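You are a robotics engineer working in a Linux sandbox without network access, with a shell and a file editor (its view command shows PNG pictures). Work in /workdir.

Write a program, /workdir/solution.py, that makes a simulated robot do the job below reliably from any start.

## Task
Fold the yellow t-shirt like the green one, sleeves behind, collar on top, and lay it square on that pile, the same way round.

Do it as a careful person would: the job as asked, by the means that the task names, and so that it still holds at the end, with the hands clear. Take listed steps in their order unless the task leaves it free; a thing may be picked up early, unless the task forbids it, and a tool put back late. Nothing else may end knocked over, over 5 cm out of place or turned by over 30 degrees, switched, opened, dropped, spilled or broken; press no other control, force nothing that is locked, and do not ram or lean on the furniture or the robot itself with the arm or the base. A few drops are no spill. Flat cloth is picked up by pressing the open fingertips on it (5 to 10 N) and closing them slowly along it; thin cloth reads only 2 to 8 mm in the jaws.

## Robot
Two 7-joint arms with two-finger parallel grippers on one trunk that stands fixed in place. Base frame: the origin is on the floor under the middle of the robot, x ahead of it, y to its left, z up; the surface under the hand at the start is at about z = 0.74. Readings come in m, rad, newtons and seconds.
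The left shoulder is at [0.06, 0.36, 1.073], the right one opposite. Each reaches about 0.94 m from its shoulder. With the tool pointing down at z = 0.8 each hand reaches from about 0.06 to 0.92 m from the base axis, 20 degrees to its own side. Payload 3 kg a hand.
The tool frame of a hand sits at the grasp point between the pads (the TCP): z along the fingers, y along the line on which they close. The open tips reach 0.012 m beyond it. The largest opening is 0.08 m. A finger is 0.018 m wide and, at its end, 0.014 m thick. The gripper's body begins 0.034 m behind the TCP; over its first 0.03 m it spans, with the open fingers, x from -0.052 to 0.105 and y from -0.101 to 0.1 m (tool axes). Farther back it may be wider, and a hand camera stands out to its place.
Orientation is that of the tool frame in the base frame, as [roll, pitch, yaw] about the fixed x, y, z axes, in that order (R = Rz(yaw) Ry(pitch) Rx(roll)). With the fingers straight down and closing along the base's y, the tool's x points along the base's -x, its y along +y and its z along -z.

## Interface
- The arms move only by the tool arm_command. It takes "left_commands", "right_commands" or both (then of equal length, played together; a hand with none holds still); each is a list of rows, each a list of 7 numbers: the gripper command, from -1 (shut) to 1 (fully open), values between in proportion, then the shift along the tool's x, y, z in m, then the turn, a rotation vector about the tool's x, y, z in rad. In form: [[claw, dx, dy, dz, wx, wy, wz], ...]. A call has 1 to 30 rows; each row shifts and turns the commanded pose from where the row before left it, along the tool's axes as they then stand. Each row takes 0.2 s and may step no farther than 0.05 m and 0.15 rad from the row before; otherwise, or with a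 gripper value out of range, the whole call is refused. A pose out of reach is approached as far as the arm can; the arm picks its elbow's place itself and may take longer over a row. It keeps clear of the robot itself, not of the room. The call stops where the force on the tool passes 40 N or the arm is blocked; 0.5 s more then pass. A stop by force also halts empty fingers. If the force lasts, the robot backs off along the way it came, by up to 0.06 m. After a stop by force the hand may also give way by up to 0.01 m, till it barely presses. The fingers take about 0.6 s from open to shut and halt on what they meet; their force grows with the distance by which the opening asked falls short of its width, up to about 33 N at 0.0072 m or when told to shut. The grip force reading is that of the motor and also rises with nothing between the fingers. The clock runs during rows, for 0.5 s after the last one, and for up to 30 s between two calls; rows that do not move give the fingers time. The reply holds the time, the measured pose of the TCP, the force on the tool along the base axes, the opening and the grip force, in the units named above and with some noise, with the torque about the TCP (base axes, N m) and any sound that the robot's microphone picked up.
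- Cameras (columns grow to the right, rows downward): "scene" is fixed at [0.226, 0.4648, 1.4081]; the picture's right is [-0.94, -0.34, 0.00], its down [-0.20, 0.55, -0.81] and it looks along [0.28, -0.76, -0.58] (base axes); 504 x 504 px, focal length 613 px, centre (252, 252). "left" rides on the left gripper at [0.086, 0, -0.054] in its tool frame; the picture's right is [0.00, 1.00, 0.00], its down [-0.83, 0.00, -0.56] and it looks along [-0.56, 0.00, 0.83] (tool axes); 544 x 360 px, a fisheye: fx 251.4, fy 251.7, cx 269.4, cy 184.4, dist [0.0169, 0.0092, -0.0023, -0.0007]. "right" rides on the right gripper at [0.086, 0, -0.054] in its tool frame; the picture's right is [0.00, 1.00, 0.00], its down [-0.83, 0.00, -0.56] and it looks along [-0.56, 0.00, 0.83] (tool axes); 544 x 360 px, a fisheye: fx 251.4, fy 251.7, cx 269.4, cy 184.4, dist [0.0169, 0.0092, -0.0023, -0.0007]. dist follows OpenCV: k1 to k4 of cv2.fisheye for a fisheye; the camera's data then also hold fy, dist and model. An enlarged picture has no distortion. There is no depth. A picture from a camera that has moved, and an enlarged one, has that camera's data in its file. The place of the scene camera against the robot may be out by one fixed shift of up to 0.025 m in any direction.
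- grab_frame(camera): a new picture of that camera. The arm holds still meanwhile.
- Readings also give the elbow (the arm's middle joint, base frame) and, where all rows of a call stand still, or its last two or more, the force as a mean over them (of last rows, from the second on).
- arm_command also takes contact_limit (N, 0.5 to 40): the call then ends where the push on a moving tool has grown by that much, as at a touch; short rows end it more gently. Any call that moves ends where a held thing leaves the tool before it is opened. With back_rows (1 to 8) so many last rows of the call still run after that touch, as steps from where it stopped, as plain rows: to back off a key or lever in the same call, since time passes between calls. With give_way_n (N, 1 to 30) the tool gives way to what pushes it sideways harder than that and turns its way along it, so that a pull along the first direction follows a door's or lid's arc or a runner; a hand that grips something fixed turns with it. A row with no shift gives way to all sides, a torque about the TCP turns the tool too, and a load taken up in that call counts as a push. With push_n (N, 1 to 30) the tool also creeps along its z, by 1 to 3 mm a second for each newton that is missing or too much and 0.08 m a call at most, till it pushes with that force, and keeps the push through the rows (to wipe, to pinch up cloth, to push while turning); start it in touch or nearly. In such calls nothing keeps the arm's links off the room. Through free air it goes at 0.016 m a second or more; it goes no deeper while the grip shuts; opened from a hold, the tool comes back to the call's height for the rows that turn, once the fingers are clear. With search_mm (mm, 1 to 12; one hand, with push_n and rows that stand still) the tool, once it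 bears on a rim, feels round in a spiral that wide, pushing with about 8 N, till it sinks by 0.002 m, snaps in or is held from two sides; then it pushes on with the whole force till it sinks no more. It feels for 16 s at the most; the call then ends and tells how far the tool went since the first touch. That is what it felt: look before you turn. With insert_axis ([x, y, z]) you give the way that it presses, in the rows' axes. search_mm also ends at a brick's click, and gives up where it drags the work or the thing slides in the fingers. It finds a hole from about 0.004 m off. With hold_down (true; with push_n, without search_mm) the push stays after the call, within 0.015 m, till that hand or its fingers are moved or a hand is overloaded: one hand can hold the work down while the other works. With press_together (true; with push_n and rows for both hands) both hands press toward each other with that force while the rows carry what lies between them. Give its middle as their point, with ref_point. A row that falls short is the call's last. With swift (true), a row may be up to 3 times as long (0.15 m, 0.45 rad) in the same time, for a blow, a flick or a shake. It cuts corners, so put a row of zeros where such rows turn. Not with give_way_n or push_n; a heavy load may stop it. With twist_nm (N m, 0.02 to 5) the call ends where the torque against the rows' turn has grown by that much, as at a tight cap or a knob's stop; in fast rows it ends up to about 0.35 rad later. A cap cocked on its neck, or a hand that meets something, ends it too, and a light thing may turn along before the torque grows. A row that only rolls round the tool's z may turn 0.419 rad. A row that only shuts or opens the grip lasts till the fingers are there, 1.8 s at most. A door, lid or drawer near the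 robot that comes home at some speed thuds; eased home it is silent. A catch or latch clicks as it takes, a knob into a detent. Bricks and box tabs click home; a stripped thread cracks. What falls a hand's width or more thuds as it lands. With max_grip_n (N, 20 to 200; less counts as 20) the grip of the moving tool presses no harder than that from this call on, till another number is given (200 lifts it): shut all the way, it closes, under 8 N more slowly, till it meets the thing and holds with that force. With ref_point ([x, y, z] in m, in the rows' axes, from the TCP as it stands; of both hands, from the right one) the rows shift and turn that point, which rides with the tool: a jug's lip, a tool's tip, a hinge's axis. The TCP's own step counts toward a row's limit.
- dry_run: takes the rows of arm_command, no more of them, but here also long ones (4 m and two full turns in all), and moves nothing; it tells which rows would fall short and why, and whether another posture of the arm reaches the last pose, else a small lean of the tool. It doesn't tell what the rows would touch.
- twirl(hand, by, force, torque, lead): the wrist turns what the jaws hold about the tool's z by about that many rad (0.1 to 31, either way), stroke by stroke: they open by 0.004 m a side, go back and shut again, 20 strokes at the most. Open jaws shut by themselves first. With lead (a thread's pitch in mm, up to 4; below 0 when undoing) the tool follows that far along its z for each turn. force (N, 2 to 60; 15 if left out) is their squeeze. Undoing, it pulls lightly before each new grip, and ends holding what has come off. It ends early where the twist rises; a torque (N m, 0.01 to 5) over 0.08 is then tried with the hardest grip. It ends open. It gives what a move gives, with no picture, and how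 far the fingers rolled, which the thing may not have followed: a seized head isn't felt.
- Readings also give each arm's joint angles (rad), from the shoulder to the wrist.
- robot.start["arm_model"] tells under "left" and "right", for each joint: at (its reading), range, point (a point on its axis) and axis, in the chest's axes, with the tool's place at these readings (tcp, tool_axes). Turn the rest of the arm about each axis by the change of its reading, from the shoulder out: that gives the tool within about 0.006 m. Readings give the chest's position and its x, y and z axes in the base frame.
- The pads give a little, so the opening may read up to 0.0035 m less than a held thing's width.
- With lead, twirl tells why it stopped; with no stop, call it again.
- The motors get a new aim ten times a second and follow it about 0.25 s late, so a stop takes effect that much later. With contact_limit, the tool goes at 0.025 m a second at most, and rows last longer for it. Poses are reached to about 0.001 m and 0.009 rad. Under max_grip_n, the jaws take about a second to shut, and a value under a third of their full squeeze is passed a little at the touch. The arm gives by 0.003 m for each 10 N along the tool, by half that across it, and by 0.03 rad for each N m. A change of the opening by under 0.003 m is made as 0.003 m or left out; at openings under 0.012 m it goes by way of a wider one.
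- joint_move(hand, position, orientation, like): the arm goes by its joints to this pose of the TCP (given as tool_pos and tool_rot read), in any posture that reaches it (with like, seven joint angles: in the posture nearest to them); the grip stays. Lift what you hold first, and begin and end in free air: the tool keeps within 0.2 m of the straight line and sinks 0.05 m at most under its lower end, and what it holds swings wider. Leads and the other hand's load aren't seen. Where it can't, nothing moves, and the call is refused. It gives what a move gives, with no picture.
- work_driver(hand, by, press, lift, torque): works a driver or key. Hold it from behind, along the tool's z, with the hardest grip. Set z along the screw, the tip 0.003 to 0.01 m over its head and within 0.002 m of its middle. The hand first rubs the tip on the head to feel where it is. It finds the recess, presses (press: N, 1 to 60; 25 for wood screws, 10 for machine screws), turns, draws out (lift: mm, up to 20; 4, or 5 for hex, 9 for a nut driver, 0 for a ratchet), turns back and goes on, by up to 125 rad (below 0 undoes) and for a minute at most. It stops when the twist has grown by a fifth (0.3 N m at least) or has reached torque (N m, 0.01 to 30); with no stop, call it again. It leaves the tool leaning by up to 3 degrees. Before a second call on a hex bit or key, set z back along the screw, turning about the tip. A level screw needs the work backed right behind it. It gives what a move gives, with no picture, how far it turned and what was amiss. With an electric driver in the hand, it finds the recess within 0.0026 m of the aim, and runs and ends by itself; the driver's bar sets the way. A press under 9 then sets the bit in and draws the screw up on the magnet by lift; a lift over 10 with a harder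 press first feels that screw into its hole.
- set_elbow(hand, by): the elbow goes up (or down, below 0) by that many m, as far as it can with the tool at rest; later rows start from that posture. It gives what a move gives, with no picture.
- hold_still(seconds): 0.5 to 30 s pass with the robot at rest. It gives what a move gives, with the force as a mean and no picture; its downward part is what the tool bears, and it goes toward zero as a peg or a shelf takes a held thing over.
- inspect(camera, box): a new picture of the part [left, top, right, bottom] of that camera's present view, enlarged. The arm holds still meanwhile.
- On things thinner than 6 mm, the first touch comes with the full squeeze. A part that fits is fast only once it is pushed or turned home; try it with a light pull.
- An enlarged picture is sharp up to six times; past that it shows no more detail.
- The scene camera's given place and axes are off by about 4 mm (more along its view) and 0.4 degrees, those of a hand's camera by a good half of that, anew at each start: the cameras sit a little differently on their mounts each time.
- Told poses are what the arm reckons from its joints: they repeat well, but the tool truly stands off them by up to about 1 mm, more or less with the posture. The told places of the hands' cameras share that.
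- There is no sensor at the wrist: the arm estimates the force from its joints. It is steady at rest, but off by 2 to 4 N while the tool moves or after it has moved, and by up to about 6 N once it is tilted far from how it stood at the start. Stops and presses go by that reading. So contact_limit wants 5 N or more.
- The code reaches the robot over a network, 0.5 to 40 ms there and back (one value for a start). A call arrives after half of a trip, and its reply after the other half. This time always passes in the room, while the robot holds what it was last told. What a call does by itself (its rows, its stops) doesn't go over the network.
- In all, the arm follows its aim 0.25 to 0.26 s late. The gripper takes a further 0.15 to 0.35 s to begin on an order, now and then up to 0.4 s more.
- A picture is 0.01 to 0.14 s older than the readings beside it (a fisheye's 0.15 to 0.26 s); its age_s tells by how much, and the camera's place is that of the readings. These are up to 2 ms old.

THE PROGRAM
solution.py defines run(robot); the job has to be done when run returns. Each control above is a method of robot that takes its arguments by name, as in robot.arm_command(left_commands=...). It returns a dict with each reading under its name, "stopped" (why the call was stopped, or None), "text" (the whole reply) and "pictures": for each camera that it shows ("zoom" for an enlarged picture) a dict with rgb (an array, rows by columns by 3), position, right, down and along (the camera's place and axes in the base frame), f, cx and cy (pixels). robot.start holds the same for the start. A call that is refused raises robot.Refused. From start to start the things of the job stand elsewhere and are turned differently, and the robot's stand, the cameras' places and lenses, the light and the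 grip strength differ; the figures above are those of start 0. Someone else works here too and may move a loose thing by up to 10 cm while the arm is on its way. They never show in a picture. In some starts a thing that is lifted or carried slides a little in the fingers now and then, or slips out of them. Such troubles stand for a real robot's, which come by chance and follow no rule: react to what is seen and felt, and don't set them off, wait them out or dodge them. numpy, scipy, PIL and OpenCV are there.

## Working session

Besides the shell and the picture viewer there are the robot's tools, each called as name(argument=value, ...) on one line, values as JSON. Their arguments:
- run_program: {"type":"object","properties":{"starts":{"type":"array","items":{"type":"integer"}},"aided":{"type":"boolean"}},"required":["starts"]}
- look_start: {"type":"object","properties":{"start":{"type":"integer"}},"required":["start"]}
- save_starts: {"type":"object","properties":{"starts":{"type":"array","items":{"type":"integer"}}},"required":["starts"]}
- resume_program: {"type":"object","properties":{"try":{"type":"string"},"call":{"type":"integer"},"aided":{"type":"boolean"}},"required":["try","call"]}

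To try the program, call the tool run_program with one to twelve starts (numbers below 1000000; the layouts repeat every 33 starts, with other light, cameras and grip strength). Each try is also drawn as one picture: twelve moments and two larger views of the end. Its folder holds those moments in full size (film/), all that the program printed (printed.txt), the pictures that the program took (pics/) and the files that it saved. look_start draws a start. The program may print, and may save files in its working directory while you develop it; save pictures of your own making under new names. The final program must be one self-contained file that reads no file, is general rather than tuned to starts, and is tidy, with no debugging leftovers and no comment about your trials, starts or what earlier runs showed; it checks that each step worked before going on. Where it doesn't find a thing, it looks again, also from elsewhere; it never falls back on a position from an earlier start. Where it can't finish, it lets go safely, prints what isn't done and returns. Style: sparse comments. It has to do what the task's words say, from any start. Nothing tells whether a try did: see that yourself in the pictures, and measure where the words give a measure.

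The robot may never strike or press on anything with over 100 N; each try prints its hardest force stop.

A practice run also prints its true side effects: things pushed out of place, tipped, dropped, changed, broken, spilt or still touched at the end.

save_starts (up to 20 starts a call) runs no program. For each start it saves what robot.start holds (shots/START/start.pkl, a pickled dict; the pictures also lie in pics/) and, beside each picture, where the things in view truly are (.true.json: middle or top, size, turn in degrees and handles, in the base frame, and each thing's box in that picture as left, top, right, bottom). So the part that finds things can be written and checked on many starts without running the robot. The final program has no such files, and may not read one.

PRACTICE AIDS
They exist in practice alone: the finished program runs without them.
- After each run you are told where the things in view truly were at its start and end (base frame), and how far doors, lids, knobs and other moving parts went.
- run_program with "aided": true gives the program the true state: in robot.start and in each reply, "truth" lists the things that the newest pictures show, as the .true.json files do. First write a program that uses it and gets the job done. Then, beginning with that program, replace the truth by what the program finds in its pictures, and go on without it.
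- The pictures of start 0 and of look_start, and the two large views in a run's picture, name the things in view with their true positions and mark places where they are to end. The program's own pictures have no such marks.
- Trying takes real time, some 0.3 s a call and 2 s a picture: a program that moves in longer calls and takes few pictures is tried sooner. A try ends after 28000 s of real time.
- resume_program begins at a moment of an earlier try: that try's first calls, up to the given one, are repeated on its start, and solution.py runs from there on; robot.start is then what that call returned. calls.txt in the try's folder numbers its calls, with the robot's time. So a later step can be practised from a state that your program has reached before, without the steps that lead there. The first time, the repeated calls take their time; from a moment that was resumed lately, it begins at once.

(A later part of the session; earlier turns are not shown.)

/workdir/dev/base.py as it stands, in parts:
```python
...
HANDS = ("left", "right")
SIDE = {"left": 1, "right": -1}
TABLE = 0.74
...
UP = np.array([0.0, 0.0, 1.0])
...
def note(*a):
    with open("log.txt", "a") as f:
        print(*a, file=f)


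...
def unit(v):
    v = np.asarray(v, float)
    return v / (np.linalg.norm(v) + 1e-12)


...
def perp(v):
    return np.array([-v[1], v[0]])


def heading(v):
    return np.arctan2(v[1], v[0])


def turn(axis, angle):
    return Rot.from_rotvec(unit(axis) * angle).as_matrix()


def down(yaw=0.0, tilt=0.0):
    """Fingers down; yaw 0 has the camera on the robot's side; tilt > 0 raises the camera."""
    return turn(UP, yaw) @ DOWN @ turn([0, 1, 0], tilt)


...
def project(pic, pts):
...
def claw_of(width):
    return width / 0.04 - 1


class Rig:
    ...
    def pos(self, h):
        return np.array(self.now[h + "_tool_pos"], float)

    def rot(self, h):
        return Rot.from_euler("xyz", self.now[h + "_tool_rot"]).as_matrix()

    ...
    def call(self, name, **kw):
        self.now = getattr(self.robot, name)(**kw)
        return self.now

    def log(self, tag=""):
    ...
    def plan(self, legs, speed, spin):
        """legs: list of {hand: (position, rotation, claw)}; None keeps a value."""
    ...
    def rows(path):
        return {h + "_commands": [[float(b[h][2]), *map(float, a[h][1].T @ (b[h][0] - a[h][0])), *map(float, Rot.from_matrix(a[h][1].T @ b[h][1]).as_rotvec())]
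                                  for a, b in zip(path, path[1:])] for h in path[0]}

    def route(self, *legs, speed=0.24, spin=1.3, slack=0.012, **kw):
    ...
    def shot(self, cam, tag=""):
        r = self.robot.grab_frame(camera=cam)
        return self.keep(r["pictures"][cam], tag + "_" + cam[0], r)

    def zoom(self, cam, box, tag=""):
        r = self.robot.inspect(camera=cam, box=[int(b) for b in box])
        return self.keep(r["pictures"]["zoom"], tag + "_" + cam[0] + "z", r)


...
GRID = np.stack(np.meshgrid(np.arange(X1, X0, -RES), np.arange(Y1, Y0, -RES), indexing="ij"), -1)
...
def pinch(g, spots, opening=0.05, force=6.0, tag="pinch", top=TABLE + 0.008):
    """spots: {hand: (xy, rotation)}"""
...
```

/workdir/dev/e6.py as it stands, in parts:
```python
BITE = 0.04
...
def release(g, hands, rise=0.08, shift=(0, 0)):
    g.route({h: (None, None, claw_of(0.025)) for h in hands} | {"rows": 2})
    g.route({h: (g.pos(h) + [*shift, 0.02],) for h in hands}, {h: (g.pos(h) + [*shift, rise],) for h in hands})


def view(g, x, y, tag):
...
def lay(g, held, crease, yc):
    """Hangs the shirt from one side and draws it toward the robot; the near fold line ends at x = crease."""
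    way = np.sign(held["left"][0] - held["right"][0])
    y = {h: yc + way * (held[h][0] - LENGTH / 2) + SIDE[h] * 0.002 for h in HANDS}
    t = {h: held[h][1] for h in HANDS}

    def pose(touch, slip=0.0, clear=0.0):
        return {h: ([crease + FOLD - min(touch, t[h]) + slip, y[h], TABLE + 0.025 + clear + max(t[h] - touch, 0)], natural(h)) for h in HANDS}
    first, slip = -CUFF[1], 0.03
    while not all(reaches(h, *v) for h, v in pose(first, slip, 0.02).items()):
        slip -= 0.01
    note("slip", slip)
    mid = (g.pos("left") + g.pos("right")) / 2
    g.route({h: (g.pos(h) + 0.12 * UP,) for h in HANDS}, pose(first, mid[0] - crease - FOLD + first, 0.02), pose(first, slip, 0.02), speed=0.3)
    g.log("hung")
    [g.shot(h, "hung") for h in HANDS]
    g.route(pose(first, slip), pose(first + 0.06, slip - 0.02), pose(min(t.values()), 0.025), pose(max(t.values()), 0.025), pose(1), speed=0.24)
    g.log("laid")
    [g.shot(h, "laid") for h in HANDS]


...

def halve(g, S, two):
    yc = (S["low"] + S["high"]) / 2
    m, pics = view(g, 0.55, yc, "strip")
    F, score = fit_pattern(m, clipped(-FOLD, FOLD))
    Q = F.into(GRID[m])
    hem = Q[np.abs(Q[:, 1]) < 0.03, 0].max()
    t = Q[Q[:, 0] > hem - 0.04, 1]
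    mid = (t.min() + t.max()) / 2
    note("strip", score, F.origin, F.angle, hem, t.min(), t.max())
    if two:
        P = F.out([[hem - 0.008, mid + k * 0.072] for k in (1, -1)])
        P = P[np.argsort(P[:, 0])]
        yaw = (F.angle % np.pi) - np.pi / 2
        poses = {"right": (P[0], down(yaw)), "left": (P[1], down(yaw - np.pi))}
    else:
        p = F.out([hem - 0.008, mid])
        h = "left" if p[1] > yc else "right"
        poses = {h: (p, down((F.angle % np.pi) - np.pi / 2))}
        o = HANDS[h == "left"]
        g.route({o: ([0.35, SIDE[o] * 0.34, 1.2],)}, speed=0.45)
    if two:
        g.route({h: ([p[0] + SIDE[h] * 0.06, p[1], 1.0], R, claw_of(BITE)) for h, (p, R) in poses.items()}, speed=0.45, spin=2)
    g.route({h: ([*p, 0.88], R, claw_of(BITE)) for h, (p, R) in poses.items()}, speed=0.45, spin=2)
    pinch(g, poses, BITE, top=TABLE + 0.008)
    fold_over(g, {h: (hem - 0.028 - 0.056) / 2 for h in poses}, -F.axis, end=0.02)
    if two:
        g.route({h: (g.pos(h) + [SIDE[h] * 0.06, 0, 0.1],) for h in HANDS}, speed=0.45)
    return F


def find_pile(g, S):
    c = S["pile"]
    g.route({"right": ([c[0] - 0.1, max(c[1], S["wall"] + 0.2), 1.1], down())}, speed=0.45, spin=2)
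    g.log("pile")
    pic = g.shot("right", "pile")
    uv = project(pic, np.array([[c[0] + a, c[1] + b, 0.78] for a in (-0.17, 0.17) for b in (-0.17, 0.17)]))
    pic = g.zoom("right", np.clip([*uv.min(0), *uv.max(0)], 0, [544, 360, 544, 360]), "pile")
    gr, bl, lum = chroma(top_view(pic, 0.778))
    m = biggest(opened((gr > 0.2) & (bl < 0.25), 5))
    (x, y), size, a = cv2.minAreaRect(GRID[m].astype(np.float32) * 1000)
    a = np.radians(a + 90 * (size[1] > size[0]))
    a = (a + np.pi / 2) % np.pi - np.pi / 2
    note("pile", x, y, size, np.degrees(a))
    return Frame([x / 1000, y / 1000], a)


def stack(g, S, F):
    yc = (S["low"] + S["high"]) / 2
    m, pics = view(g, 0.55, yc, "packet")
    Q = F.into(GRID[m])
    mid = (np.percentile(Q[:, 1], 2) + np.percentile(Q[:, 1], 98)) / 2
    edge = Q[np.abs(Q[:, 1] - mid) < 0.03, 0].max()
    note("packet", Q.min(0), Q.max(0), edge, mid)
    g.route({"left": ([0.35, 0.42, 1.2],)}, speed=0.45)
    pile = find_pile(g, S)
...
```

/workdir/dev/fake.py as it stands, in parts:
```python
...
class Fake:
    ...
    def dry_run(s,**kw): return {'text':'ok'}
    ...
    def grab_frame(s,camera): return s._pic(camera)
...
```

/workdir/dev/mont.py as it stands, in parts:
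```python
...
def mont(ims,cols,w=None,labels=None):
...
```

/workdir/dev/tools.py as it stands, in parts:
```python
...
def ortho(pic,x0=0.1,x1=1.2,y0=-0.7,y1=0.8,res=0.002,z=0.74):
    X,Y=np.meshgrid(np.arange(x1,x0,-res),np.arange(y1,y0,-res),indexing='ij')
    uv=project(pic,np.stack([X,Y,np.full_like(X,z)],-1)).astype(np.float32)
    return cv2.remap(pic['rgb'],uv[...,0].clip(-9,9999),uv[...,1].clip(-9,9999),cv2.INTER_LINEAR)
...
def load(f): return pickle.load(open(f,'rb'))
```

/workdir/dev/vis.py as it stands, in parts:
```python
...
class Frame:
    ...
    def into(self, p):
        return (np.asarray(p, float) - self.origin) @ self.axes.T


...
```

```bash
cd /workdir; python3 - <<'E'
s=open('dev/e6.py').read()
s=s[:s.index('def halve')]
s=s.replace('''    [g.shot(h, "hung") for h in HANDS]
''','').replace('''    [g.shot(h, "laid") for h in HANDS]
''','')
s+='''def dry(g, legs):
    path, _ = g.plan(legs, 1.0, 5.0)
    return g.robot.dry_run(**g.rows(path))["text"], len(path) - 1


def pair_legs(F, s, mid, gap, near, far, roll, end):
    P = F.out([[s, mid + k * gap / 2] for k in (1, -1)])
    P = P[np.argsort(P[:, 0])]
    yaw = (F.angle % np.pi) - np.pi / 2
    a, b = ("right", "left") if F.axis[1] < 0 else ("left", "right")
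    poses = {a: (P[0], down(yaw, near)), b: (P[1], down(yaw - SIDE[b] * np.pi, far))}
    out = unit(P[1] - P[0])
    legs = [{h: ([*(p + (0.06 if h == b else -0.06) * out), 1.0], R, claw_of(BITE)) for h, (p, R) in poses.items()},
            {h: ([*p, 0.88],) for h, (p, R) in poses.items()}, {h: ([*p, 0.756],) for h, (p, R) in poses.items()}]
    r = (s - 0.02 - end) / 2
    for k in np.radians([30, 60, 90, 120, 150, 180]):
        legs.append({h: ([*(p - F.axis * r * (1 - np.cos(k))), TABLE + 0.026 + 0.85 * r * np.sin(k) + 0.02 * k / np.pi],
                         turn([*out, 0], -SIDE[h] * roll * k / np.pi) @ R) for h, (p, R) in poses.items()})
    return poses, legs


def body(g):
    S = {'edge': 0.336, 'wall': -0.538, 'low': -0.279, 'high': 0.456, 'clear': 0.616, 'pile': [0.519, -0.384]}
    F = Frame([0.5671987, 0.29793444], 4.664577164964909)
    for gap in (0.145, 0.165):
        for near, far in ((0, 0), (-0.2, 0), (0, -0.2), (-0.2, -0.2), (-0.28, -0.28)):
            for roll in (0, 0.35):
                poses, legs = pair_legs(F, 0.424, 0, gap, near, far, roll, 0.056)
                t, n = dry(g, legs)
                note(gap, near, far, roll, n, [l[:130] for l in t.split("\\n")])


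def run(robot):
    g = Rig(robot)
    try:
        body(g)
        print("done")
    except Trouble as e:
        print("trouble", e)
'''
open('dev/e7.py','w').write(s)
E
cat dev/base.py dev/vis.py dev/e7.py > solution.py
R=runs/008_start25; CLOCK=150 python3 dev/fake.py 25 $R/v015* | head -3
```

```text
0.145 0 0 0 12 ['ok']
0.145 0 0 0.35 12 ['ok']
0.145 -0.2 0 0 12 ['ok']
Exception ignored on flushing sys.stdout:
BrokenPipeError: [Errno 32] Broken pipe
```

resume_program(try="008_start25", call=128)

```text
start 25: the program ran to its end; ended at 159 s after 20 calls; force stops 0; side effects: none; picture: runs/012_start25/film.png
truly, at the start (base frame, m): yellow t-shirt middle [0.604, -0.041, 0.77], its own corners (two of the hem, then the upper outer ends) [[0.567, -0.044, 0.741], [0.553, 0.013, 0.742], [0.55, -0.029, 0.763], [0.635, -0.027, 0.741]], the middle of its top edge [0.609, 0.031, 0.743], 21% lying open; folded green t-shirt middle [0.519, -0.384, 0.771], turned -96.0 degrees; folded blue t-shirt middle [0.529, -0.387, 0.75], turned -99.0 degrees; scrap tray middle [0.768, 0.525, 0.751], turned -90.0 degrees
truly, at the end (base frame, m): yellow t-shirt middle [0.56, 0.094, 0.747], its own corners (two of the hem, then the upper outer ends) [[0.604, -0.126, 0.761], [0.453, -0.108, 0.755], [0.596, 0.186, 0.747], [0.529, 0.195, 0.767]], the middle of its top edge [0.58, 0.291, 0.742], 54% lying open
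done
```

```bash
cd /workdir; cat runs/012_start25/log.txt
```

```text
0.145 0 0 0 11 ['left hand would fall short: row 4 (row 4: the arm would meet the other arm; short by 0.068 m and 0.035 rad; another posture of the', 'right hand would fall short: row 4 (row 4: the arm would meet the other arm; short by 0.068 m and 0.0 rad; another posture of the ']
0.145 0 0 0.35 11 ['left hand would fall short: row 4 (row 4: the arm would meet the other arm; short by 0.068 m and 0.035 rad; another posture of the', 'right hand would fall short: row 4 (row 4: the arm would meet the other arm; short by 0.068 m and 0.0 rad; another posture of the ']
0.145 -0.2 0 0 11 ['left hand would fall short: row 4 (row 4: the arm would meet the other arm; short by 0.024 m and 0.017 rad; another posture of the', 'right hand would fall short: row 4 (row 4: the arm would meet the other arm; short by 0.024 m and 0.0 rad; another posture of the ']
0.145 -0.2 0 0.35 11 ['left hand would fall short: row 4 (row 4: the arm would meet the other arm; short by 0.024 m and 0.017 rad; another posture of the', 'right hand would fall short: row 4 (row 4: the arm would meet the other arm; short by 0.024 m and 0.0 rad; another posture of the ']
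0.145 0 -0.2 0 11 ['left hand would fall short: row 4 (row 4: the arm would meet the other arm; short by 0.035 m and 0.07 rad; another posture of the ', 'right hand would fall short: row 4 (row 4: the arm would meet the other arm; short by 0.035 m and 0.0 rad; another posture of the ']
0.145 0 -0.2 0.35 11 ['left hand would fall short: row 4 (row 4: the arm would meet the other arm; short by 0.035 m and 0.07 rad; another posture of the ', 'right hand would fall short: row 4 (row 4: the arm would meet the other arm; short by 0.035 m and 0.0 rad; another posture of the ']
0.145 -0.2 -0.2 0 11 ['every row is in reach']
0.145 -0.2 -0.2 0.35 11 ['every row is in reach']
0.145 -0.28 -0.28 0 11 ['every row is in reach']
0.145 -0.28 -0.28 0.35 11 ['every row is in reach']
0.165 0 0 0 11 ['every row is in reach']
0.165 0 0 0.35 11 ['every row is in reach']
0.165 -0.2 0 0 11 ['left hand would fall short: row 11 (row 11: the arm would meet the other arm; short by 0.026 m and 0.0 rad; another posture of the', 'right hand would fall short: row 9, 10, 11 (row 9: the arm would meet the other arm; short by 0.015 m and 0.0 rad; another posture']
0.165 -0.2 0 0.35 11 ['every row is in reach']
0.165 0 -0.2 0 11 ['every row is in reach']
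0.165 0 -0.2 0.35 11 ['every row is in reach']
0.165 -0.2 -0.2 0 11 ['every row is in reach']
0.165 -0.2 -0.2 0.35 11 ['every row is in reach']
0.165 -0.28 -0.28 0 11 ['every row is in reach']
0.165 -0.28 -0.28 0.35 11 ['every row is in reach']
```

```bash
cd /workdir; python3 - <<'E'
s=open('dev/e7.py').read()
s=s[:s.index('def body')]
e6=open('dev/e6.py').read()
s+=e6[e6.index('def find_pile'):e6.index('def stack')]
s+='''def peek(g, tag, p):
    pic = g.robot.start["pictures"].get("scene") or getattr(g, "scene", None) or g.shot("scene", tag)
    g.scene = pic
    u, v = project(pic, p)
    g.zoom("scene", np.clip([u - 100, v - 100, u + 100, v + 100], 0, 504), tag)


def halve(g, F):
    poses, legs = pair_legs(F, 0.424, 0, 0.156, -0.2, -0.2, 0.15, 0.056)
    g.route(*legs[:2], speed=0.45, spin=2)
    pinch(g, poses, BITE, top=TABLE + 0.005)
    g.route(*legs[3:], speed=0.18)
    g.log("halved")
    release(g, HANDS, shift=-0.015 * F.axis)
    g.route({h: (g.pos(h) + [0.06 * np.sign(g.pos(h)[0] - g.pos(HANDS[h == "left"])[0]), 0.06 * SIDE[h], 0.1],) for h in HANDS}, speed=0.45)


def stack(g, S, F, how):
    yc = (S["low"] + S["high"]) / 2
    m, pics = view(g, 0.55, yc, "packet")
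    Q = F.into(GRID[m])
    lo, hi = np.percentile(Q[:, 1], [1, 99])
    mid = (lo + hi) / 2
    edge = Q[np.abs(Q[:, 1] - mid) < 0.03, 0].max()
    note("packet", Q.min(0), Q.max(0), edge, mid)
    g.route({"left": ([0.3, 0.5, 1.2],)}, speed=0.45)
    pile = find_pile(g, S)
    top = 0.782
    if how == "corner":
        d = unit([0.115, -0.095])
        q = Q[np.argmax(Q @ d)] - 0.01 * d
        size = 0.28
        goal = pile.out([-0.115, -0.095]) + 0.02 * unit([0.115, 0.095]) @ pile.axes
        trail = unit([0.115, 0.095]) @ pile.axes
        d = d @ F.axes
        R = down(heading(d) + np.pi / 2 + (np.pi if heading(d) < 0 else 0))
    else:
        d, q, size = F.axis, np.array([edge - 0.008, mid]), 0.229
        goal, trail = pile.out([-0.115, 0]), pile.axis
        R = down((F.angle % np.pi) - np.pi / 2)
    p = F.out(q)
    g.route({"right": ([*p, 1.0], down(0.8))}, {"right": ([*p, 0.88], R, claw_of(0.05))}, speed=0.45, spin=2)
    pinch(g, {"right": (p, R)}, 0.05, top=TABLE + 0.01)
    swing = (heading(trail) - heading(d) + np.pi) % (2 * np.pi) - np.pi
    if how == "corner" and swing > 0:
        swing -= 2 * np.pi
    g.route({"right": ([*(p - 0.07 * d), 0.9],)}, {"right": ([*(p - 0.15 * d), top + size + 0.04],)}, speed=0.2)
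    g.log("lifted")
    peek(g, "lifted", g.pos("right") - 0.1 * UP)
    start = goal + (size + 0.02) * trail
    g.route({"right": ([*(g.pos("right")[:2] + start) / 2, top + size + 0.04], turn(UP, swing / 2) @ R)}, {"right": ([*start, top + size + 0.04], turn(UP, swing) @ R)}, speed=0.2, spin=1.0)
    g.log("over")
    peek(g, "over", g.pos("right") - 0.1 * UP)
    R = turn(UP, swing) @ R
    if how == "corner":
        R = turn(R[:, 1], 0.45) @ R
    g.route({"right": ([*start, top + size + 0.02],)}, {"right": ([*(start - 0.06 * trail), top + size - 0.01],)},
            {"right": ([*(goal + 0.14 * trail), top + 0.15],)}, speed=0.15)
    peek(g, "mid", g.pos("right") - 0.05 * UP)
    g.route({"right": ([*(goal + 0.03 * trail), top + 0.05], R)}, {"right": ([*goal, top + 0.035],)}, speed=0.15)
    g.log("placed")
    release(g, ["right"])
    find_pile(g, S)
    peek(g, "end", [*pile.origin, 0.8])


def body(g):
    S = {'edge': 0.336, 'wall': -0.538, 'low': -0.279, 'high': 0.456, 'clear': 0.616, 'pile': [0.519, -0.384]}
    F = Frame([0.5671987, 0.29793444], 4.664577164964909)
    if g.now["clock"] < 165:
        halve(g, F)
        stack(g, S, F, "corner")
    else:
        stack(g, S, F, "middle")


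def run(robot):
    g = Rig(robot)
    try:
        body(g)
        print("done")
    except Trouble as e:
        print("trouble", e)
'''
open('dev/e8.py','w').write(s)
E
cat dev/base.py dev/vis.py dev/e8.py > solution.py
R=runs/009_start25; CLOCK=150 python3 dev/fake.py 25 $R/v005* $R/v006* $R/v007* $R/v008* $R/v009* $R/v010*; python3 - <<'E'
from dev.tools import *
R=down(-np.pi/4); print(turn(R[:,1],0.45)@R)
E
```

```text
   dry {'text': 'ok'}
pinch near t=154.0/0 | l [ 0.625 -0.129  0.757] F[0.0, 0.0, 0.0] w0.04 | r [ 0.469 -0.122  0.757] F[0.0, 0.0, 0.0] w0.04 el -0.36
pinch shut t=155.5/0 | l [ 0.625 -0.129  0.757] F[0.0, 0.0, 0.0] w0.004 | r [ 0.469 -0.122  0.757] F[0.0, 0.0, 0.0] w0.004 el -0.36
     []
halved t=159.6/0 | l [0.641 0.218 0.786] F[0.0, 0.0, 0.0] w0.004 | r [0.486 0.226 0.786] F[0.0, 0.0, 0.0] w0.004 el -0.36
packet t=164.0/0 | l [0.55  0.258 1.17 ] F[0.0, 0.0, 0.0] w0.08 | r [ 0.55  -0.082  1.17 ] F[0.0, 0.0, 0.0] w0.08 el -0.36
packet [ 0.0089193  -0.09743464] [0.25198097 0.09027417] 0.24913259011063 -0.003934025217961538
pile t=166.6/0 | l [0.3 0.5 1.2] F[0.0, 0.0, 0.0] w0.08 | r [ 0.419 -0.338  1.1  ] F[0.0, 0.0, 0.0] w0.08 el -0.36
pile 513.7487182617188 -382.70196533203125 (178.503662109375, 213.82276916503906) -4.864509582519552
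pinch near t=170.6/0 | l [0.3 0.5 1.2] F[0.0, 0.0, 0.0] w0.08 | r [0.481 0.063 0.762] F[0.0, 0.0, 0.0] w0.05 el -0.36
pinch shut t=172.1/0 | l [0.3 0.5 1.2] F[0.0, 0.0, 0.0] w0.08 | r [0.481 0.063 0.762] F[0.0, 0.0, 0.0] w0.004 el -0.36
     []
lifted t=174.6/0 | l [0.3 0.5 1.2] F[0.0, 0.0, 0.0] w0.08 | r [0.582 0.174 1.102] F[0.0, 0.0, 0.0] w0.004 el -0.36
over t=178.7/0 | l [0.3 0.5 1.2] F[0.0, 0.0, 0.0] w0.08 | r [ 0.654 -0.285  1.102] F[0.0, 0.0, 0.0] w0.004 el -0.36
placed t=183.1/0 | l [0.3 0.5 1.2] F[0.0, 0.0, 0.0] w0.08 | r [ 0.408 -0.456  0.817] F[0.0, 0.0, 0.0] w0.004 el -0.36
pile t=186.2/0 | l [0.3 0.5 1.2] F[0.0, 0.0, 0.0] w0.08 | r [ 0.419 -0.338  1.1  ] F[0.0, 0.0, 0.0] w0.025 el -0.36
pile 513.7487182617188 -382.70196533203125 (178.503662109375, 213.82276916503906) -4.864509582519552
done
[[-6.36712252e-01  7.07106781e-01 -3.07567079e-01]
 [ 6.36712252e-01  7.07106781e-01  3.07567079e-01]
 [ 4.34965534e-01 -1.10000401e-17 -9.00447102e-01]]
```

```bash
cd /workdir; sed -i 's/R = turn(R\[:, 1\], 0.45) @ R/R = turn([1, 0, 0], -0.5) @ down(-1.25)/' dev/e8.py; cat dev/base.py dev/vis.py dev/e8.py > solution.py; python3 - <<'E'
from dev.tools import *
print(turn([1, 0, 0], -0.5) @ down(-1.25))
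E
```

```text
[[-0.31532236  0.94898462  0.        ]
 [ 0.83281235  0.27672141 -0.47942554]
 [-0.45496746 -0.15117359 -0.87758256]]
```

resume_program(try="008_start25", call=128)

```text
start 25: the program ran to its end; ended at 210 s after 51 calls; force stops 0; side effects: none; picture: runs/013_start25/film.png
truly, at the start (base frame, m): yellow t-shirt middle [0.604, -0.041, 0.77], its own corners (two of the hem, then the upper outer ends) [[0.567, -0.044, 0.741], [0.553, 0.013, 0.742], [0.55, -0.029, 0.763], [0.635, -0.027, 0.741]], the middle of its top edge [0.609, 0.031, 0.743], 21% lying open; folded green t-shirt middle [0.519, -0.384, 0.771], turned -96.0 degrees; folded blue t-shirt middle [0.529, -0.387, 0.75], turned -99.0 degrees; scrap tray middle [0.768, 0.525, 0.751], turned -90.0 degrees
truly, at the end (base frame, m): yellow t-shirt middle [0.512, -0.372, 0.793], its own corners (two of the hem, then the upper outer ends) [[0.63, -0.337, 0.783], [0.519, -0.425, 0.783], [0.511, -0.357, 0.818], [0.565, -0.256, 0.741]], the middle of its top edge [0.621, -0.372, 0.783], 32% lying open; folded green t-shirt middle [0.519, -0.384, 0.771], turned -96.0 degrees; folded blue t-shirt middle [0.529, -0.387, 0.75], turned -99.0 degrees
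done
```

```bash
cd /workdir; cat > dev/pv.py <<'E'
"""raw montage of pictures: pv.py cols width glob..."""
from dev.tools import *
import sys
cols,w=int(sys.argv[1]),int(sys.argv[2])
ims=[];lab=[]
for g in sys.argv[3:]:
  for f in sorted(glob.glob('runs/'+g+'.pkl')):
    im=load(f)['rgb']; n=max(im.shape); c=np.zeros((n,n,3),np.uint8); c[:im.shape[0],:im.shape[1]]=im
    ims.append(cv2.resize(c[...,::-1],(w,w),interpolation=cv2.INTER_AREA)); lab.append(f[5:-4])
cv2.imwrite('dev/m1.png',mont(ims,cols,w,lab))
E
python3 dev/pv.py 4 480 '013_start25/*z'; grep -v truth runs/013_start25/log.txt | cut -c1-200;  grep -v dry runs/013_start25/calls.txt | tail -32 | tr '\n' ';'
```

```text
   dry {'stopped': None, 'text': 'every row is in reach', 'every row is in reach': ''}
pinch near t=162.0/9 | l [ 0.624 -0.129  0.758] F[-0.7, -1.9, 4.6] w0.0392 | r [ 0.47  -0.122  0.758] F[0.7, -1.1, 4.7] w0.04 el -0.24
pinch shut t=170.3/76 | l [ 0.625 -0.129  0.758] F[-0.3, -2.2, 6.1] w0.0041 | r [ 0.471 -0.121  0.758] F[0.7, 0.4, 6.4] w0.003 el -0.24
     []
halved t=174.5/116 | l [0.641 0.219 0.782] F[-2.5, -0.9, 0.8] w0.0033 | r [0.485 0.224 0.783] F[1.4, 0.5, -0.8] w0.0026 el -0.14
packet t=180.6/156 | l [0.549 0.258 1.169] F[-2.4, -2.3, 1.6] w0.0799 | r [ 0.55  -0.081  1.17 ] F[-0.3, 1.2, -0.5] w0.0799 el -0.32
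packet [ 0.00711276 -0.09961391] [0.25371116 0.10165808] 0.25351998464845255 0.0009313053342766345
pile t=184.6/161 | l [0.303 0.5   1.202] F[-4.1, -2.4, 1.8] w0.0799 | r [ 0.42  -0.339  1.101] F[2.2, 1.3, 0.6] w0.0799 el -0.33
pile 512.4593505859375 -383.1028747558594 (178.16445922851562, 212.3387908935547) -4.864509582519552
pinch near t=189.0/175 | l [0.303 0.501 1.202] F[-3.3, -1.2, 0.2] w0.0799 | r [0.477 0.061 0.763] F[0.5, -0.1, 2.0] w0.05 el -0.26
pinch shut t=191.8/212 | l [0.303 0.501 1.201] F[-3.2, -0.8, 0.0] w0.0799 | r [0.477 0.062 0.76 ] F[1.8, 1.1, 6.4] w0.0037 el -0.26
     []
lifted t=194.3/240 | l [0.303 0.5   1.202] F[-2.0, -1.0, -0.2] w0.0799 | r [0.577 0.173 1.099] F[1.0, 0.3, -1.3] w0.0037 el -0.2
over t=198.6/280 | l [0.303 0.501 1.201] F[-2.8, -0.5, 0.9] w0.0799 | r [ 0.654 -0.285  1.101] F[0.4, 0.5, -0.6] w0.003 el -0.35
placed t=205.6/357 | l [0.303 0.501 1.201] F[-2.9, -1.9, 3.0] w0.0799 | r [ 0.406 -0.458  0.818] F[1.1, 2.2, 3.3] w0.0026 el -0.12
pile t=209.8/391 | l [0.303 0.501 1.201] F[-0.9, -1.1, -0.8] w0.0799 | r [ 0.419 -0.338  1.1  ] F[-0.2, -0.6, -0.2] w0.0248 el -0.2
pile 421.687744140625 -339.4642028808594 (115.35395812988281, 35.89044952392578) 63.92464065551758
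132 162.0 s arm_command;133 170.3 s arm_command;135 174.5 s arm_command;137 176.0 s arm_command;139 177.2 s arm_command;141 178.9 s arm_command;143 180.6 s arm_command;144 180.7 s grab_frame;145 180.7 s grab_frame;146 180.9 s inspect;147 180.9 s inspect;149 183.1 s arm_command;151 184.6 s arm_command;152 184.7 s grab_frame;153 184.7 s inspect;155 187.5 s arm_command;157 189.0 s arm_command;158 191.8 s arm_command;160 194.3 s arm_command;161 194.4 s grab_frame;162 194.4 s inspect;164 198.6 s arm_command;165 198.7 s inspect;167 201.3 s arm_command;168 201.3 s inspect;170 205.6 s arm_command;172 207.1 s arm_command;174 208.3 s arm_command;176 209.8 s arm_command;177 209.8 s grab_frame;178 209.9 s inspect;179 210.0 s inspect;
```

View /workdir/dev/m1.png

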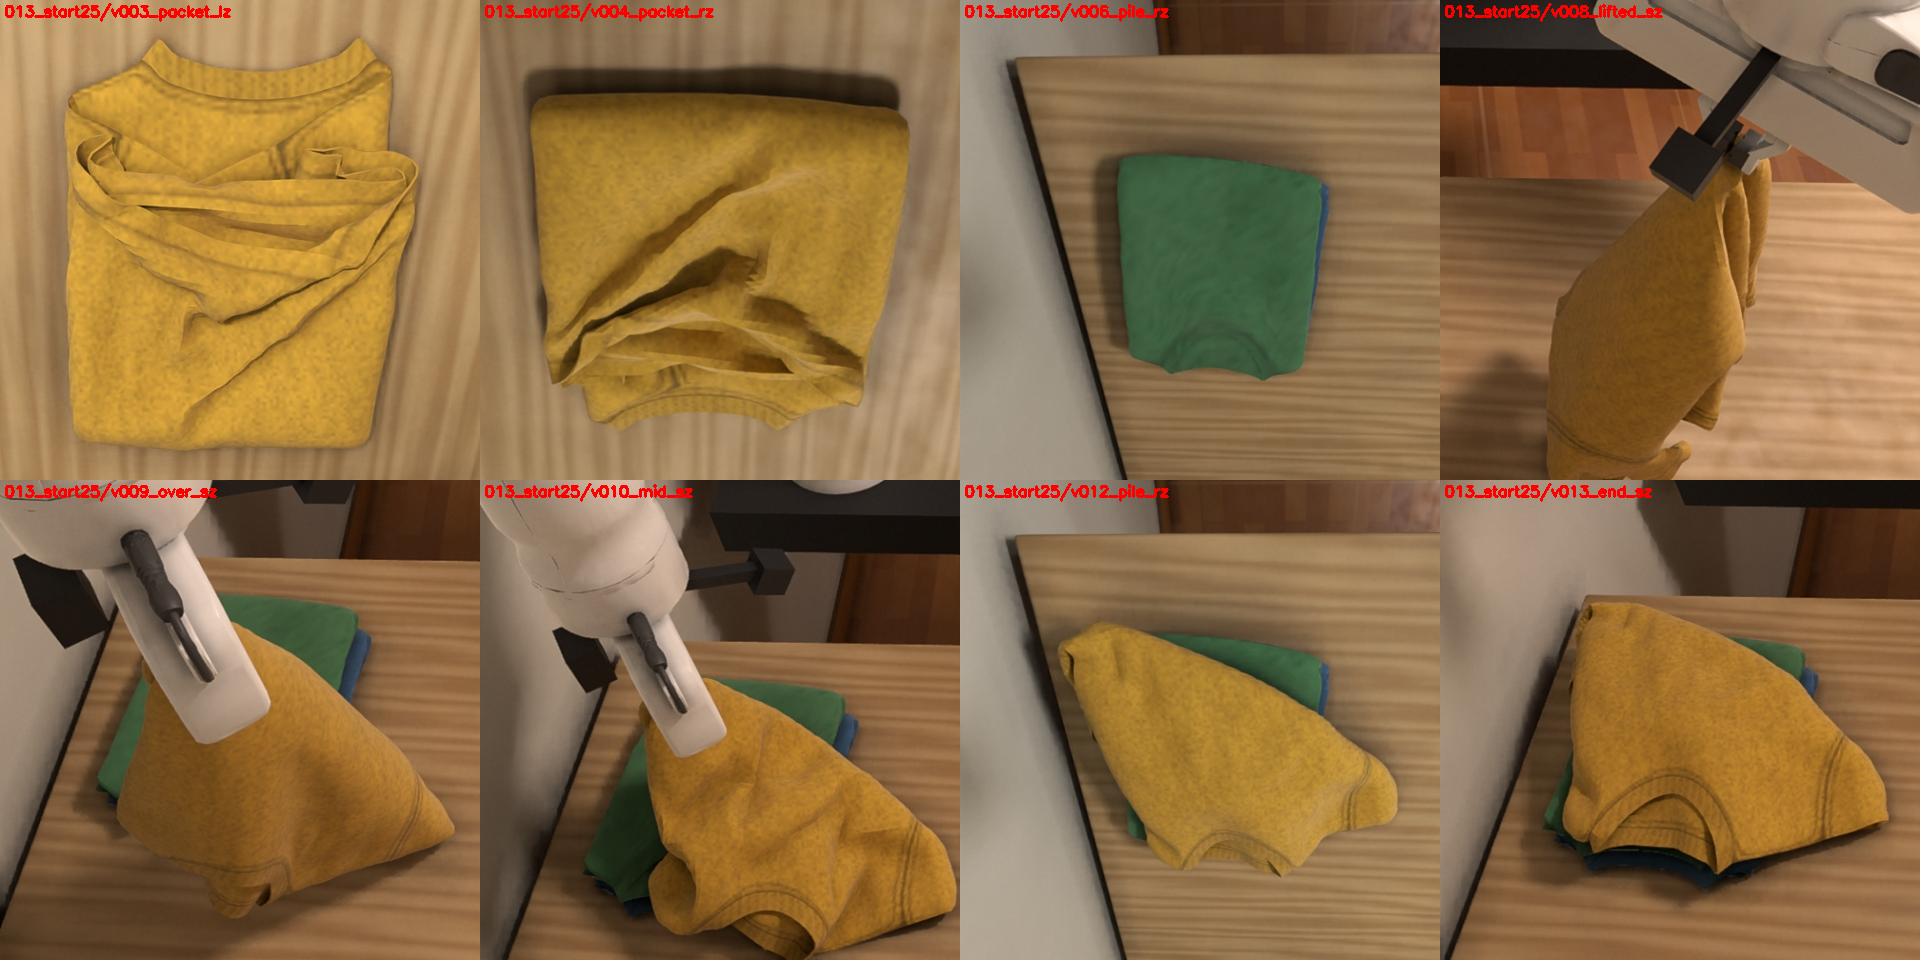

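```bash
cd /workdir; cat > dev/e9.py <<'E'


def piles(g, tag):
    r = g.robot.grab_frame(camera="scene")
    T = {t["name"].split()[1]: (t["centre"], t["yaw"], t["tilt"]) for t in r["truth"] if "folded" in t["name"]}
    g.log(tag)
    note("   ", T)
    return T


def body(g):
    g.route({"left": ([0.38, 0.3, 1.25], down()), "right": ([0.38, -0.28, 1.2], down())}, speed=0.45, spin=2)
    for force in (5, 12):
        T = piles(g, "before")
        c = np.array(T["green"][0])
        R = down(np.radians(T["green"][1]))
        g.route({"right": ([*c[:2], 0.9], R, 1.0)}, {"right": ([*c[:2], 0.797],), "rows": 3})
        g.call("arm_command", right_commands=[[1, 0, 0, 0, 0, 0, 0]] * 3, push_n=force)
        g.log("pressed")
        d = g.rot("right").T @ [0, 0.01, 0]
        r = g.call("arm_command", right_commands=[[1, *map(float, d), 0, 0, 0]] * 4, push_n=force)
        note(r["stopped"], r["right_force"])
        g.route({"right": (g.pos("right") + 0.1 * UP,)})
        piles(g, f"dragged {force}")
    T = piles(g, "now")
    F = np.array(T["green"][0][:2]), np.radians(T["green"][1] + 90)
    left = perp([np.cos(F[1]), np.sin(F[1])])
    R = down(F[1] - np.pi / 2)
    p = F[0] - 0.125 * left
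    if p[1] > -0.47:
        g.route({"right": ([*p, 0.9], R, 1.0)}, {"right": ([*p, 0.757],)}, {"right": ([*(p + 0.06 * left), 0.757],), "speed": 0.06})
        g.log("pulled")
        g.route({"right": ([*(p + 0.05 * left), 0.757],)}, {"right": ([*(p + 0.05 * left), 0.9],)})
    T = piles(g, "pulled")
    F = np.array(T["green"][0][:2]), np.radians(T["green"][1] + 90)
    left = perp([np.cos(F[1]), np.sin(F[1])])
    R = down(F[1] - np.pi / 2, -0.2)
    p = F[0] + 0.125 * left
    g.route({"right": ([*p, 0.9], R, 1.0)}, {"right": ([*p, 0.759],)}, {"right": ([*(p - 0.06 * left), 0.759],), "speed": 0.06})
    g.log("pushed")
    g.route({"right": ([*(p - 0.05 * left), 0.759],)}, {"right": ([*(p - 0.05 * left), 0.9],)})
    piles(g, "pushed")


def run(robot):
    g = Rig(robot)
    try:
        body(g)
        print("done")
    except Trouble as e:
        print("trouble", e)
E
cat dev/base.py dev/vis.py dev/e9.py > solution.py; python3 - <<'E'
import json,glob
for s in range(33):
    T=[]
    for f in glob.glob(f'/workdir/shots/{s}/pics/*.true.json'): T+=json.load(open(f))['things']
    G=[t for t in T if 'green' in t['name']][0]; Y=[t for t in T if 'yellow' in t['name']]
    S=[t for t in json.load(open(f'/workdir/shots/{s}/pics/000_scene.true.json'))['things'] if 'folded' in t['name']]
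    print(s,round(Y[0]['centre'][1]-G['centre'][1],2) if Y else None,len(S),end=' | ')
E
```

```text
0 0.28 2 | 1 0.28 2 | 2 0.2 2 | 3 0.27 2 | 4 0.29 2 | 5 0.22 2 | 6 0.27 2 | 7 0.31 2 | 8 0.38 2 | 9 0.26 2 | 10 0.25 2 | 11 0.31 2 | 12 0.31 2 | 13 0.22 2 | 14 0.31 2 | 15 0.29 2 | 16 0.2 2 | 17 0.28 2 | 18 0.26 2 | 19 0.25 2 | 20 0.28 2 | 21 0.25 2 | 22 0.23 2 | 23 0.26 2 | 24 0.3 2 | 25 0.34 2 | 26 0.24 2 | 27 0.22 2 | 28 0.27 2 | 29 0.22 2 | 30 0.2 2 | 31 0.27 2 | 32 0.24 2 | 
```

run_program(starts=[8,25], aided=true)

```text
start 8: the program crashed; ended at 1 s after 3 calls; force stops 0; side effects: none; picture: runs/014_start8/film.png
truly, at the start (base frame, m): yellow t-shirt middle [0.669, -0.003, 0.77], its own corners (two of the hem, then the upper outer ends) [[0.633, 0.003, 0.741], [0.633, 0.062, 0.742], [0.62, 0.022, 0.763], [0.703, 0.003, 0.741]], the middle of its top edge [0.692, 0.065, 0.743], 21% lying open; folded green t-shirt middle [0.599, -0.378, 0.771], turned -101.0 degrees; folded blue t-shirt middle [0.609, -0.38, 0.75], turned -103.0 degrees
truly, at the end (base frame, m): yellow t-shirt middle [0.669, -0.003, 0.77], its own corners (two of the hem, then the upper outer ends) [[0.633, 0.003, 0.741], [0.633, 0.062, 0.742], [0.62, 0.022, 0.763], [0.703, 0.003, 0.741]], the middle of its top edge [0.692, 0.065, 0.743], 21% lying open
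Traceback (most recent call last):
  File "solution.py", line 497, in run
    body(g)
    ~~~~^^^
  File "solution.py", line 464, in body
    c = np.array(T["green"][0])
                 ~^^^^^^^^^
KeyError: 'green'

start 25: the program crashed; ended at 2 s after 3 calls; force stops 0; side effects: none; picture: runs/014_start25/film.png
truly, at the start (base frame, m): yellow t-shirt middle [0.604, -0.041, 0.77], its own corners (two of the hem, then the upper outer ends) [[0.567, -0.044, 0.741], [0.553, 0.013, 0.742], [0.55, -0.029, 0.763], [0.635, -0.027, 0.741]], the middle of its top edge [0.609, 0.031, 0.743], 21% lying open; folded green t-shirt middle [0.519, -0.384, 0.771], turned -96.0 degrees; folded blue t-shirt middle [0.529, -0.387, 0.75], turned -99.0 degrees; scrap tray middle [0.768, 0.525, 0.751], turned -90.0 degrees
truly, at the end (base frame, m): yellow t-shirt middle [0.604, -0.041, 0.77], its own corners (two of the hem, then the upper outer ends) [[0.567, -0.044, 0.741], [0.553, 0.013, 0.742], [0.55, -0.029, 0.763], [0.635, -0.027, 0.741]], the middle of its top edge [0.609, 0.031, 0.743], 21% lying open
Traceback (most recent call last):
  File "solution.py", line 497, in run
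    body(g)
    ~~~~^^^
  File "solution.py", line 464, in body
    c = np.array(T["green"][0])
                 ~^^^^^^^^^
KeyError: 'green'
```

```bash
cd /workdir; for r in 014_start8 014_start25; do grep -v truth runs/$r/log.txt | sed 's/| l [^|]*|//' | cut -c1-200; done
```

```text
   dry {'stopped': None, 'text': 'every row is in reach', 'every row is in reach': ''}
before t=1.3/3  r [ 0.38  -0.28   1.199] F[0.5, -0.6, -0.4] w0.0799 el -0.36
    {}
   dry {'stopped': None, 'text': 'every row is in reach', 'every row is in reach': ''}
before t=2.1/4  r [ 0.381 -0.28   1.2  ] F[-0.5, 0.5, 0.8] w0.0799 el -0.36
    {}
```

```bash
cd /workdir; sed -i 's/    r = g.robot.grab_frame(camera="scene")/    g.route({"right": ([0.42, -0.3, 1.1], down())}, speed=0.45, spin=2)\n    r = g.robot.grab_frame(camera="right")/' dev/e9.py; cat dev/base.py dev/vis.py dev/e9.py > solution.py
```

```text
(no output)
```

run_program(starts=[8,25], aided=true)

```text
start 8: the program ran to its end; ended at 27 s after 38 calls; force stops 2, the hardest at 40 N; side effects: none; picture: runs/015_start8/film.png
truly, at the start (base frame, m): yellow t-shirt middle [0.669, -0.003, 0.77], its own corners (two of the hem, then the upper outer ends) [[0.633, 0.003, 0.741], [0.633, 0.062, 0.742], [0.62, 0.022, 0.763], [0.703, 0.003, 0.741]], the middle of its top edge [0.692, 0.065, 0.743], 21% lying open; folded green t-shirt middle [0.599, -0.378, 0.771], turned -101.0 degrees; folded blue t-shirt middle [0.609, -0.38, 0.75], turned -103.0 degrees
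truly, at the end (base frame, m): yellow t-shirt middle [0.669, -0.003, 0.77], its own corners (two of the hem, then the upper outer ends) [[0.633, 0.003, 0.741], [0.633, 0.062, 0.742], [0.62, 0.022, 0.763], [0.703, 0.003, 0.741]], the middle of its top edge [0.692, 0.065, 0.743], 21% lying open; folded green t-shirt middle [0.594, -0.411, 0.771], turned -101.0 degrees; folded blue t-shirt middle [0.603, -0.414, 0.75], turned -104.0 degrees
trouble stopped in row 5 (right hand): the arm was blocked (forearm on something outside); the commanded pose is now the measured one

start 25: the program ran to its end; ended at 29 s after 39 calls; force stops 1, the hardest at 40 N; side effects: none; picture: runs/015_start25/film.png
truly, at the start (base frame, m): yellow t-shirt middle [0.604, -0.041, 0.77], its own corners (two of the hem, then the upper outer ends) [[0.567, -0.044, 0.741], [0.553, 0.013, 0.742], [0.55, -0.029, 0.763], [0.635, -0.027, 0.741]], the middle of its top edge [0.609, 0.031, 0.743], 21% lying open; folded green t-shirt middle [0.519, -0.384, 0.771], turned -96.0 degrees; folded blue t-shirt middle [0.529, -0.387, 0.75], turned -99.0 degrees; scrap tray middle [0.768, 0.525, 0.751], turned -90.0 degrees
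truly, at the end (base frame, m): yellow t-shirt middle [0.604, -0.041, 0.77], its own corners (two of the hem, then the upper outer ends) [[0.567, -0.044, 0.741], [0.553, 0.013, 0.742], [0.55, -0.029, 0.763], [0.635, -0.027, 0.741]], the middle of its top edge [0.609, 0.031, 0.743], 21% lying open; folded green t-shirt middle [0.516, -0.419, 0.771], turned -98.0 degrees; folded blue t-shirt middle [0.525, -0.424, 0.75], turned -100.0 degrees
done
```

```bash
cd /workdir; for r in 015_start8 015_start25; do grep -v truth runs/$r/log.txt | sed 's/| l [^|]*|//' | cut -c1-200; done
```

```text
   dry {'stopped': None, 'text': 'every row is in reach', 'every row is in reach': ''}
before t=2.2/5  r [ 0.418 -0.3    1.101] F[0.8, -0.3, 0.7] w0.0799 el -0.36
    {'green': ([0.599, -0.378, 0.771], -101.0, 0), 'blue': ([0.609, -0.38, 0.75], -103.0, 0)}
pressed t=5.9/10  r [ 0.601 -0.378  0.793] F[0.0, -1.1, 0.9] w0.0799 el -0.39
stopped in row 4 (right hand): the force on the tool passed its limit at 40 N (the readings are from after the stop); the commanded pose is now the measured one [-2.2, 1.1, 1.7]
dragged 5 t=10.0/21  r [ 0.42  -0.299  1.099] F[1.6, -0.9, -0.5] w0.0799 el -0.36
    {'green': ([0.6, -0.372, 0.771], -101.0, 0), 'blue': ([0.609, -0.374, 0.75], -104.0, 0)}
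before t=10.8/23  r [ 0.42  -0.3    1.101] F[1.4, -0.5, 0.3] w0.0799 el -0.36
    {'green': ([0.6, -0.372, 0.771], -101.0, 0), 'blue': ([0.609, -0.374, 0.75], -104.0, 0)}
pressed t=14.5/29  r [ 0.599 -0.372  0.789] F[-0.8, -0.3, 7.3] w0.0799 el -0.38
stopped in row 3 (right hand): the force on the tool passed its limit at 40 N (the readings are from after the stop); the commanded pose is now the measured one [-0.7, 0.4, 4.0]
dragged 12 t=18.2/39  r [ 0.42  -0.302  1.101] F[0.9, -0.2, -0.5] w0.0799 el -0.36
    {'green': ([0.601, -0.368, 0.771], -101.0, 0), 'blue': ([0.611, -0.371, 0.75], -104.0, 0)}
now t=18.9/41  r [ 0.42  -0.3    1.101] F[1.1, -0.1, 0.1] w0.0799 el -0.36
    {'green': ([0.601, -0.368, 0.771], -101.0, 0), 'blue': ([0.611, -0.371, 0.75], -104.0, 0)}
pulled t=19.7/43  r [ 0.421 -0.299  1.1  ] F[1.2, -0.4, 0.6] w0.0799 el -0.36
    {'green': ([0.601, -0.368, 0.771], -101.0, 0), 'blue': ([0.611, -0.371, 0.75], -104.0, 0)}
pushed t=23.6/49  r [ 0.612 -0.307  0.759] F[1.4, 1.6, 0.5] w0.0799 el -0.23
   !! miss 0.097 ['the right forearm leant on something, up to 98 N', 'hardest press of base, trunk or arm so far: 55 N', 'stops so far: 3, the hardest at 40 N', 'stopped in row 5 (right hand): the ar
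trouble t=27.2/54  r [ 0.486 -0.293  1.029] F[1.0, 0.3, 0.5] w0.0799 el -0.42
   dry {'stopped': None, 'text': 'every row is in reach', 'every row is in reach': ''}
before t=3.1/6  r [ 0.419 -0.3    1.099] F[0.2, 1.2, 1.3] w0.0799 el -0.35
    {'green': ([0.519, -0.384, 0.771], -96.0, 0), 'blue': ([0.529, -0.387, 0.75], -99.0, 0)}
pressed t=7.0/12  r [ 0.521 -0.384  0.794] F[0.7, 0.3, 0.3] w0.0799 el -0.39
None [-2.6, -3.3, 9.6]
dragged 5 t=11.1/23  r [ 0.421 -0.299  1.1  ] F[0.5, 0.4, -0.4] w0.0799 el -0.36
    {'green': ([0.52, -0.379, 0.771], -97.0, 0), 'blue': ([0.53, -0.383, 0.75], -99.0, 0)}
before t=11.9/25  r [ 0.42 -0.3   1.1 ] F[0.3, 0.9, 0.7] w0.0799 el -0.36
    {'green': ([0.52, -0.379, 0.771], -97.0, 0), 'blue': ([0.53, -0.383, 0.75], -99.0, 0)}
pressed t=15.7/31  r [ 0.521 -0.38   0.79 ] F[-0.4, 0.4, 2.4] w0.0799 el -0.39
stopped in row 3 (right hand): the force on the tool passed its limit at 40 N (the readings are from after the stop); the commanded pose is now the measured one [-0.2, 1.4, 2.8]
dragged 12 t=19.4/41  r [ 0.42 -0.3   1.1 ] F[0.2, 0.7, -0.9] w0.0799 el -0.36
    {'green': ([0.521, -0.377, 0.771], -97.0, 0), 'blue': ([0.531, -0.382, 0.75], -100.0, 0)}
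now t=20.2/44  r [ 0.421 -0.3    1.1  ] F[-1.0, 0.4, 0.3] w0.0799 el -0.36
    {'green': ([0.521, -0.377, 0.771], -97.0, 0), 'blue': ([0.531, -0.382, 0.75], -100.0, 0)}
pulled t=21.1/46  r [ 0.421 -0.3    1.1  ] F[0.8, 1.7, 0.5] w0.0799 el -0.36
    {'green': ([0.521, -0.377, 0.771], -97.0, 0), 'blue': ([0.531, -0.382, 0.75], -100.0, 0)}
pushed t=25.8/55  r [ 0.529 -0.314  0.759] F[-0.7, 1.8, 0.4] w0.0799 el -0.12
pushed t=28.7/61  r [ 0.421 -0.3    1.1  ] F[1.2, 0.3, -0.1] w0.0799 el -0.23
    {'green': ([0.516, -0.419, 0.771], -98.0, 0), 'blue': ([0.525, -0.424, 0.75], -100.0, 0)}
```

```bash
cd /workdir; python3 - <<'E'
from dev.tools import *
import json
exec(open('dev/vis.py').read())
ims=[];lab=[]
for s in range(33):
    st=load(f'shots/{s}/start.pkl')
    T=[]
    for f in glob.glob(f'shots/{s}/pics/*.true.json'): T+=json.load(open(f))['things']
    G=[t for t in T if 'green' in t['name']][0]; F=Frame(G['centre'][:2],np.radians(G['yaw']+90))
    im=ortho(st['pictures']['right'],0.25,1.15,-0.75,-0.15,0.003).copy()
    for y in np.arange(-0.7,-0.45,0.05):
        c=int((-0.15-y)/0.003); cv2.line(im,(c,0),(c,im.shape[0]),(255,0,0) if abs(y+0.5)<0.01 else (255,255,255),1)
    P=F.out(np.array([[1,1],[1,-1],[-1,-1],[-1,1]])*[0.1145,0.0945])
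    cv2.polylines(im,[np.c_[(-0.15-P[:,1])/0.003,(1.15-P[:,0])/0.003].round().astype(np.int32)],True,(0,255,255),1)
    ims.append(im[...,::-1].copy()); lab.append(f'{s} {P[:,1].min():.3f}')
cv2.imwrite('dev/m1.png',mont(ims,9,200,lab))
print(st['arm_model']['right']); print(st.keys())
E
```

```text
{'at': [-0.09529, -0.4653, 0.02234, 2.61258, 0.01187, 0.98943, -0.07784], 'range': [[-2.86234, 2.86234], [-1.72788, 1.72788], [-2.86234, 2.86234], [0.10472, 3.03687], [-2.86234, 2.86234], [-0.57596, 3.12414], [-3.64774, 2.07694]], 'point': [[0.06, -0.36, 0.0], [0.06, -0.36, 0.0], [-0.0812, -0.3465, 0.2824], [-0.0076, -0.3517, 0.3194], [0.3582, -0.3807, 0.1793], [0.3582, -0.3807, 0.1793], [0.4464, -0.3879, 0.0727]], 'axis': [[0.0, 0.0, 1.0], [0.0951, 0.9955, 0.0], [-0.4467, 0.0427, 0.8937], [0.0753, 0.9971, -0.01], [0.8356, -0.0685, -0.5451], [0.0817, 0.9967, 0.0], [0.0048, -0.0004, -1.0]], 'slides': [False, False, False, False, False, False, False], 'tcp': [0.4469, -0.388, -0.0273], 'tool_axes': [[-1.0, 0.0041, -0.0048], [0.0041, 1.0, -0.0004], [0.0048, -0.0004, -1.0]]}
dict_keys(['stopped', 'text', 'clock', 'left_tool_pos', 'left_tool_rot', 'left_force', 'left_wrist_torque', 'left_width', 'left_grasp_force', 'left_joint angles', 'left_elbow', 'right_tool_pos', 'right_tool_rot', 'right_force', 'right_wrist_torque', 'right_width', 'right_grasp_force', 'right_joint angles', 'right_elbow', 'chest position', 'chest axes', 'pictures', 'arm_model'])
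```

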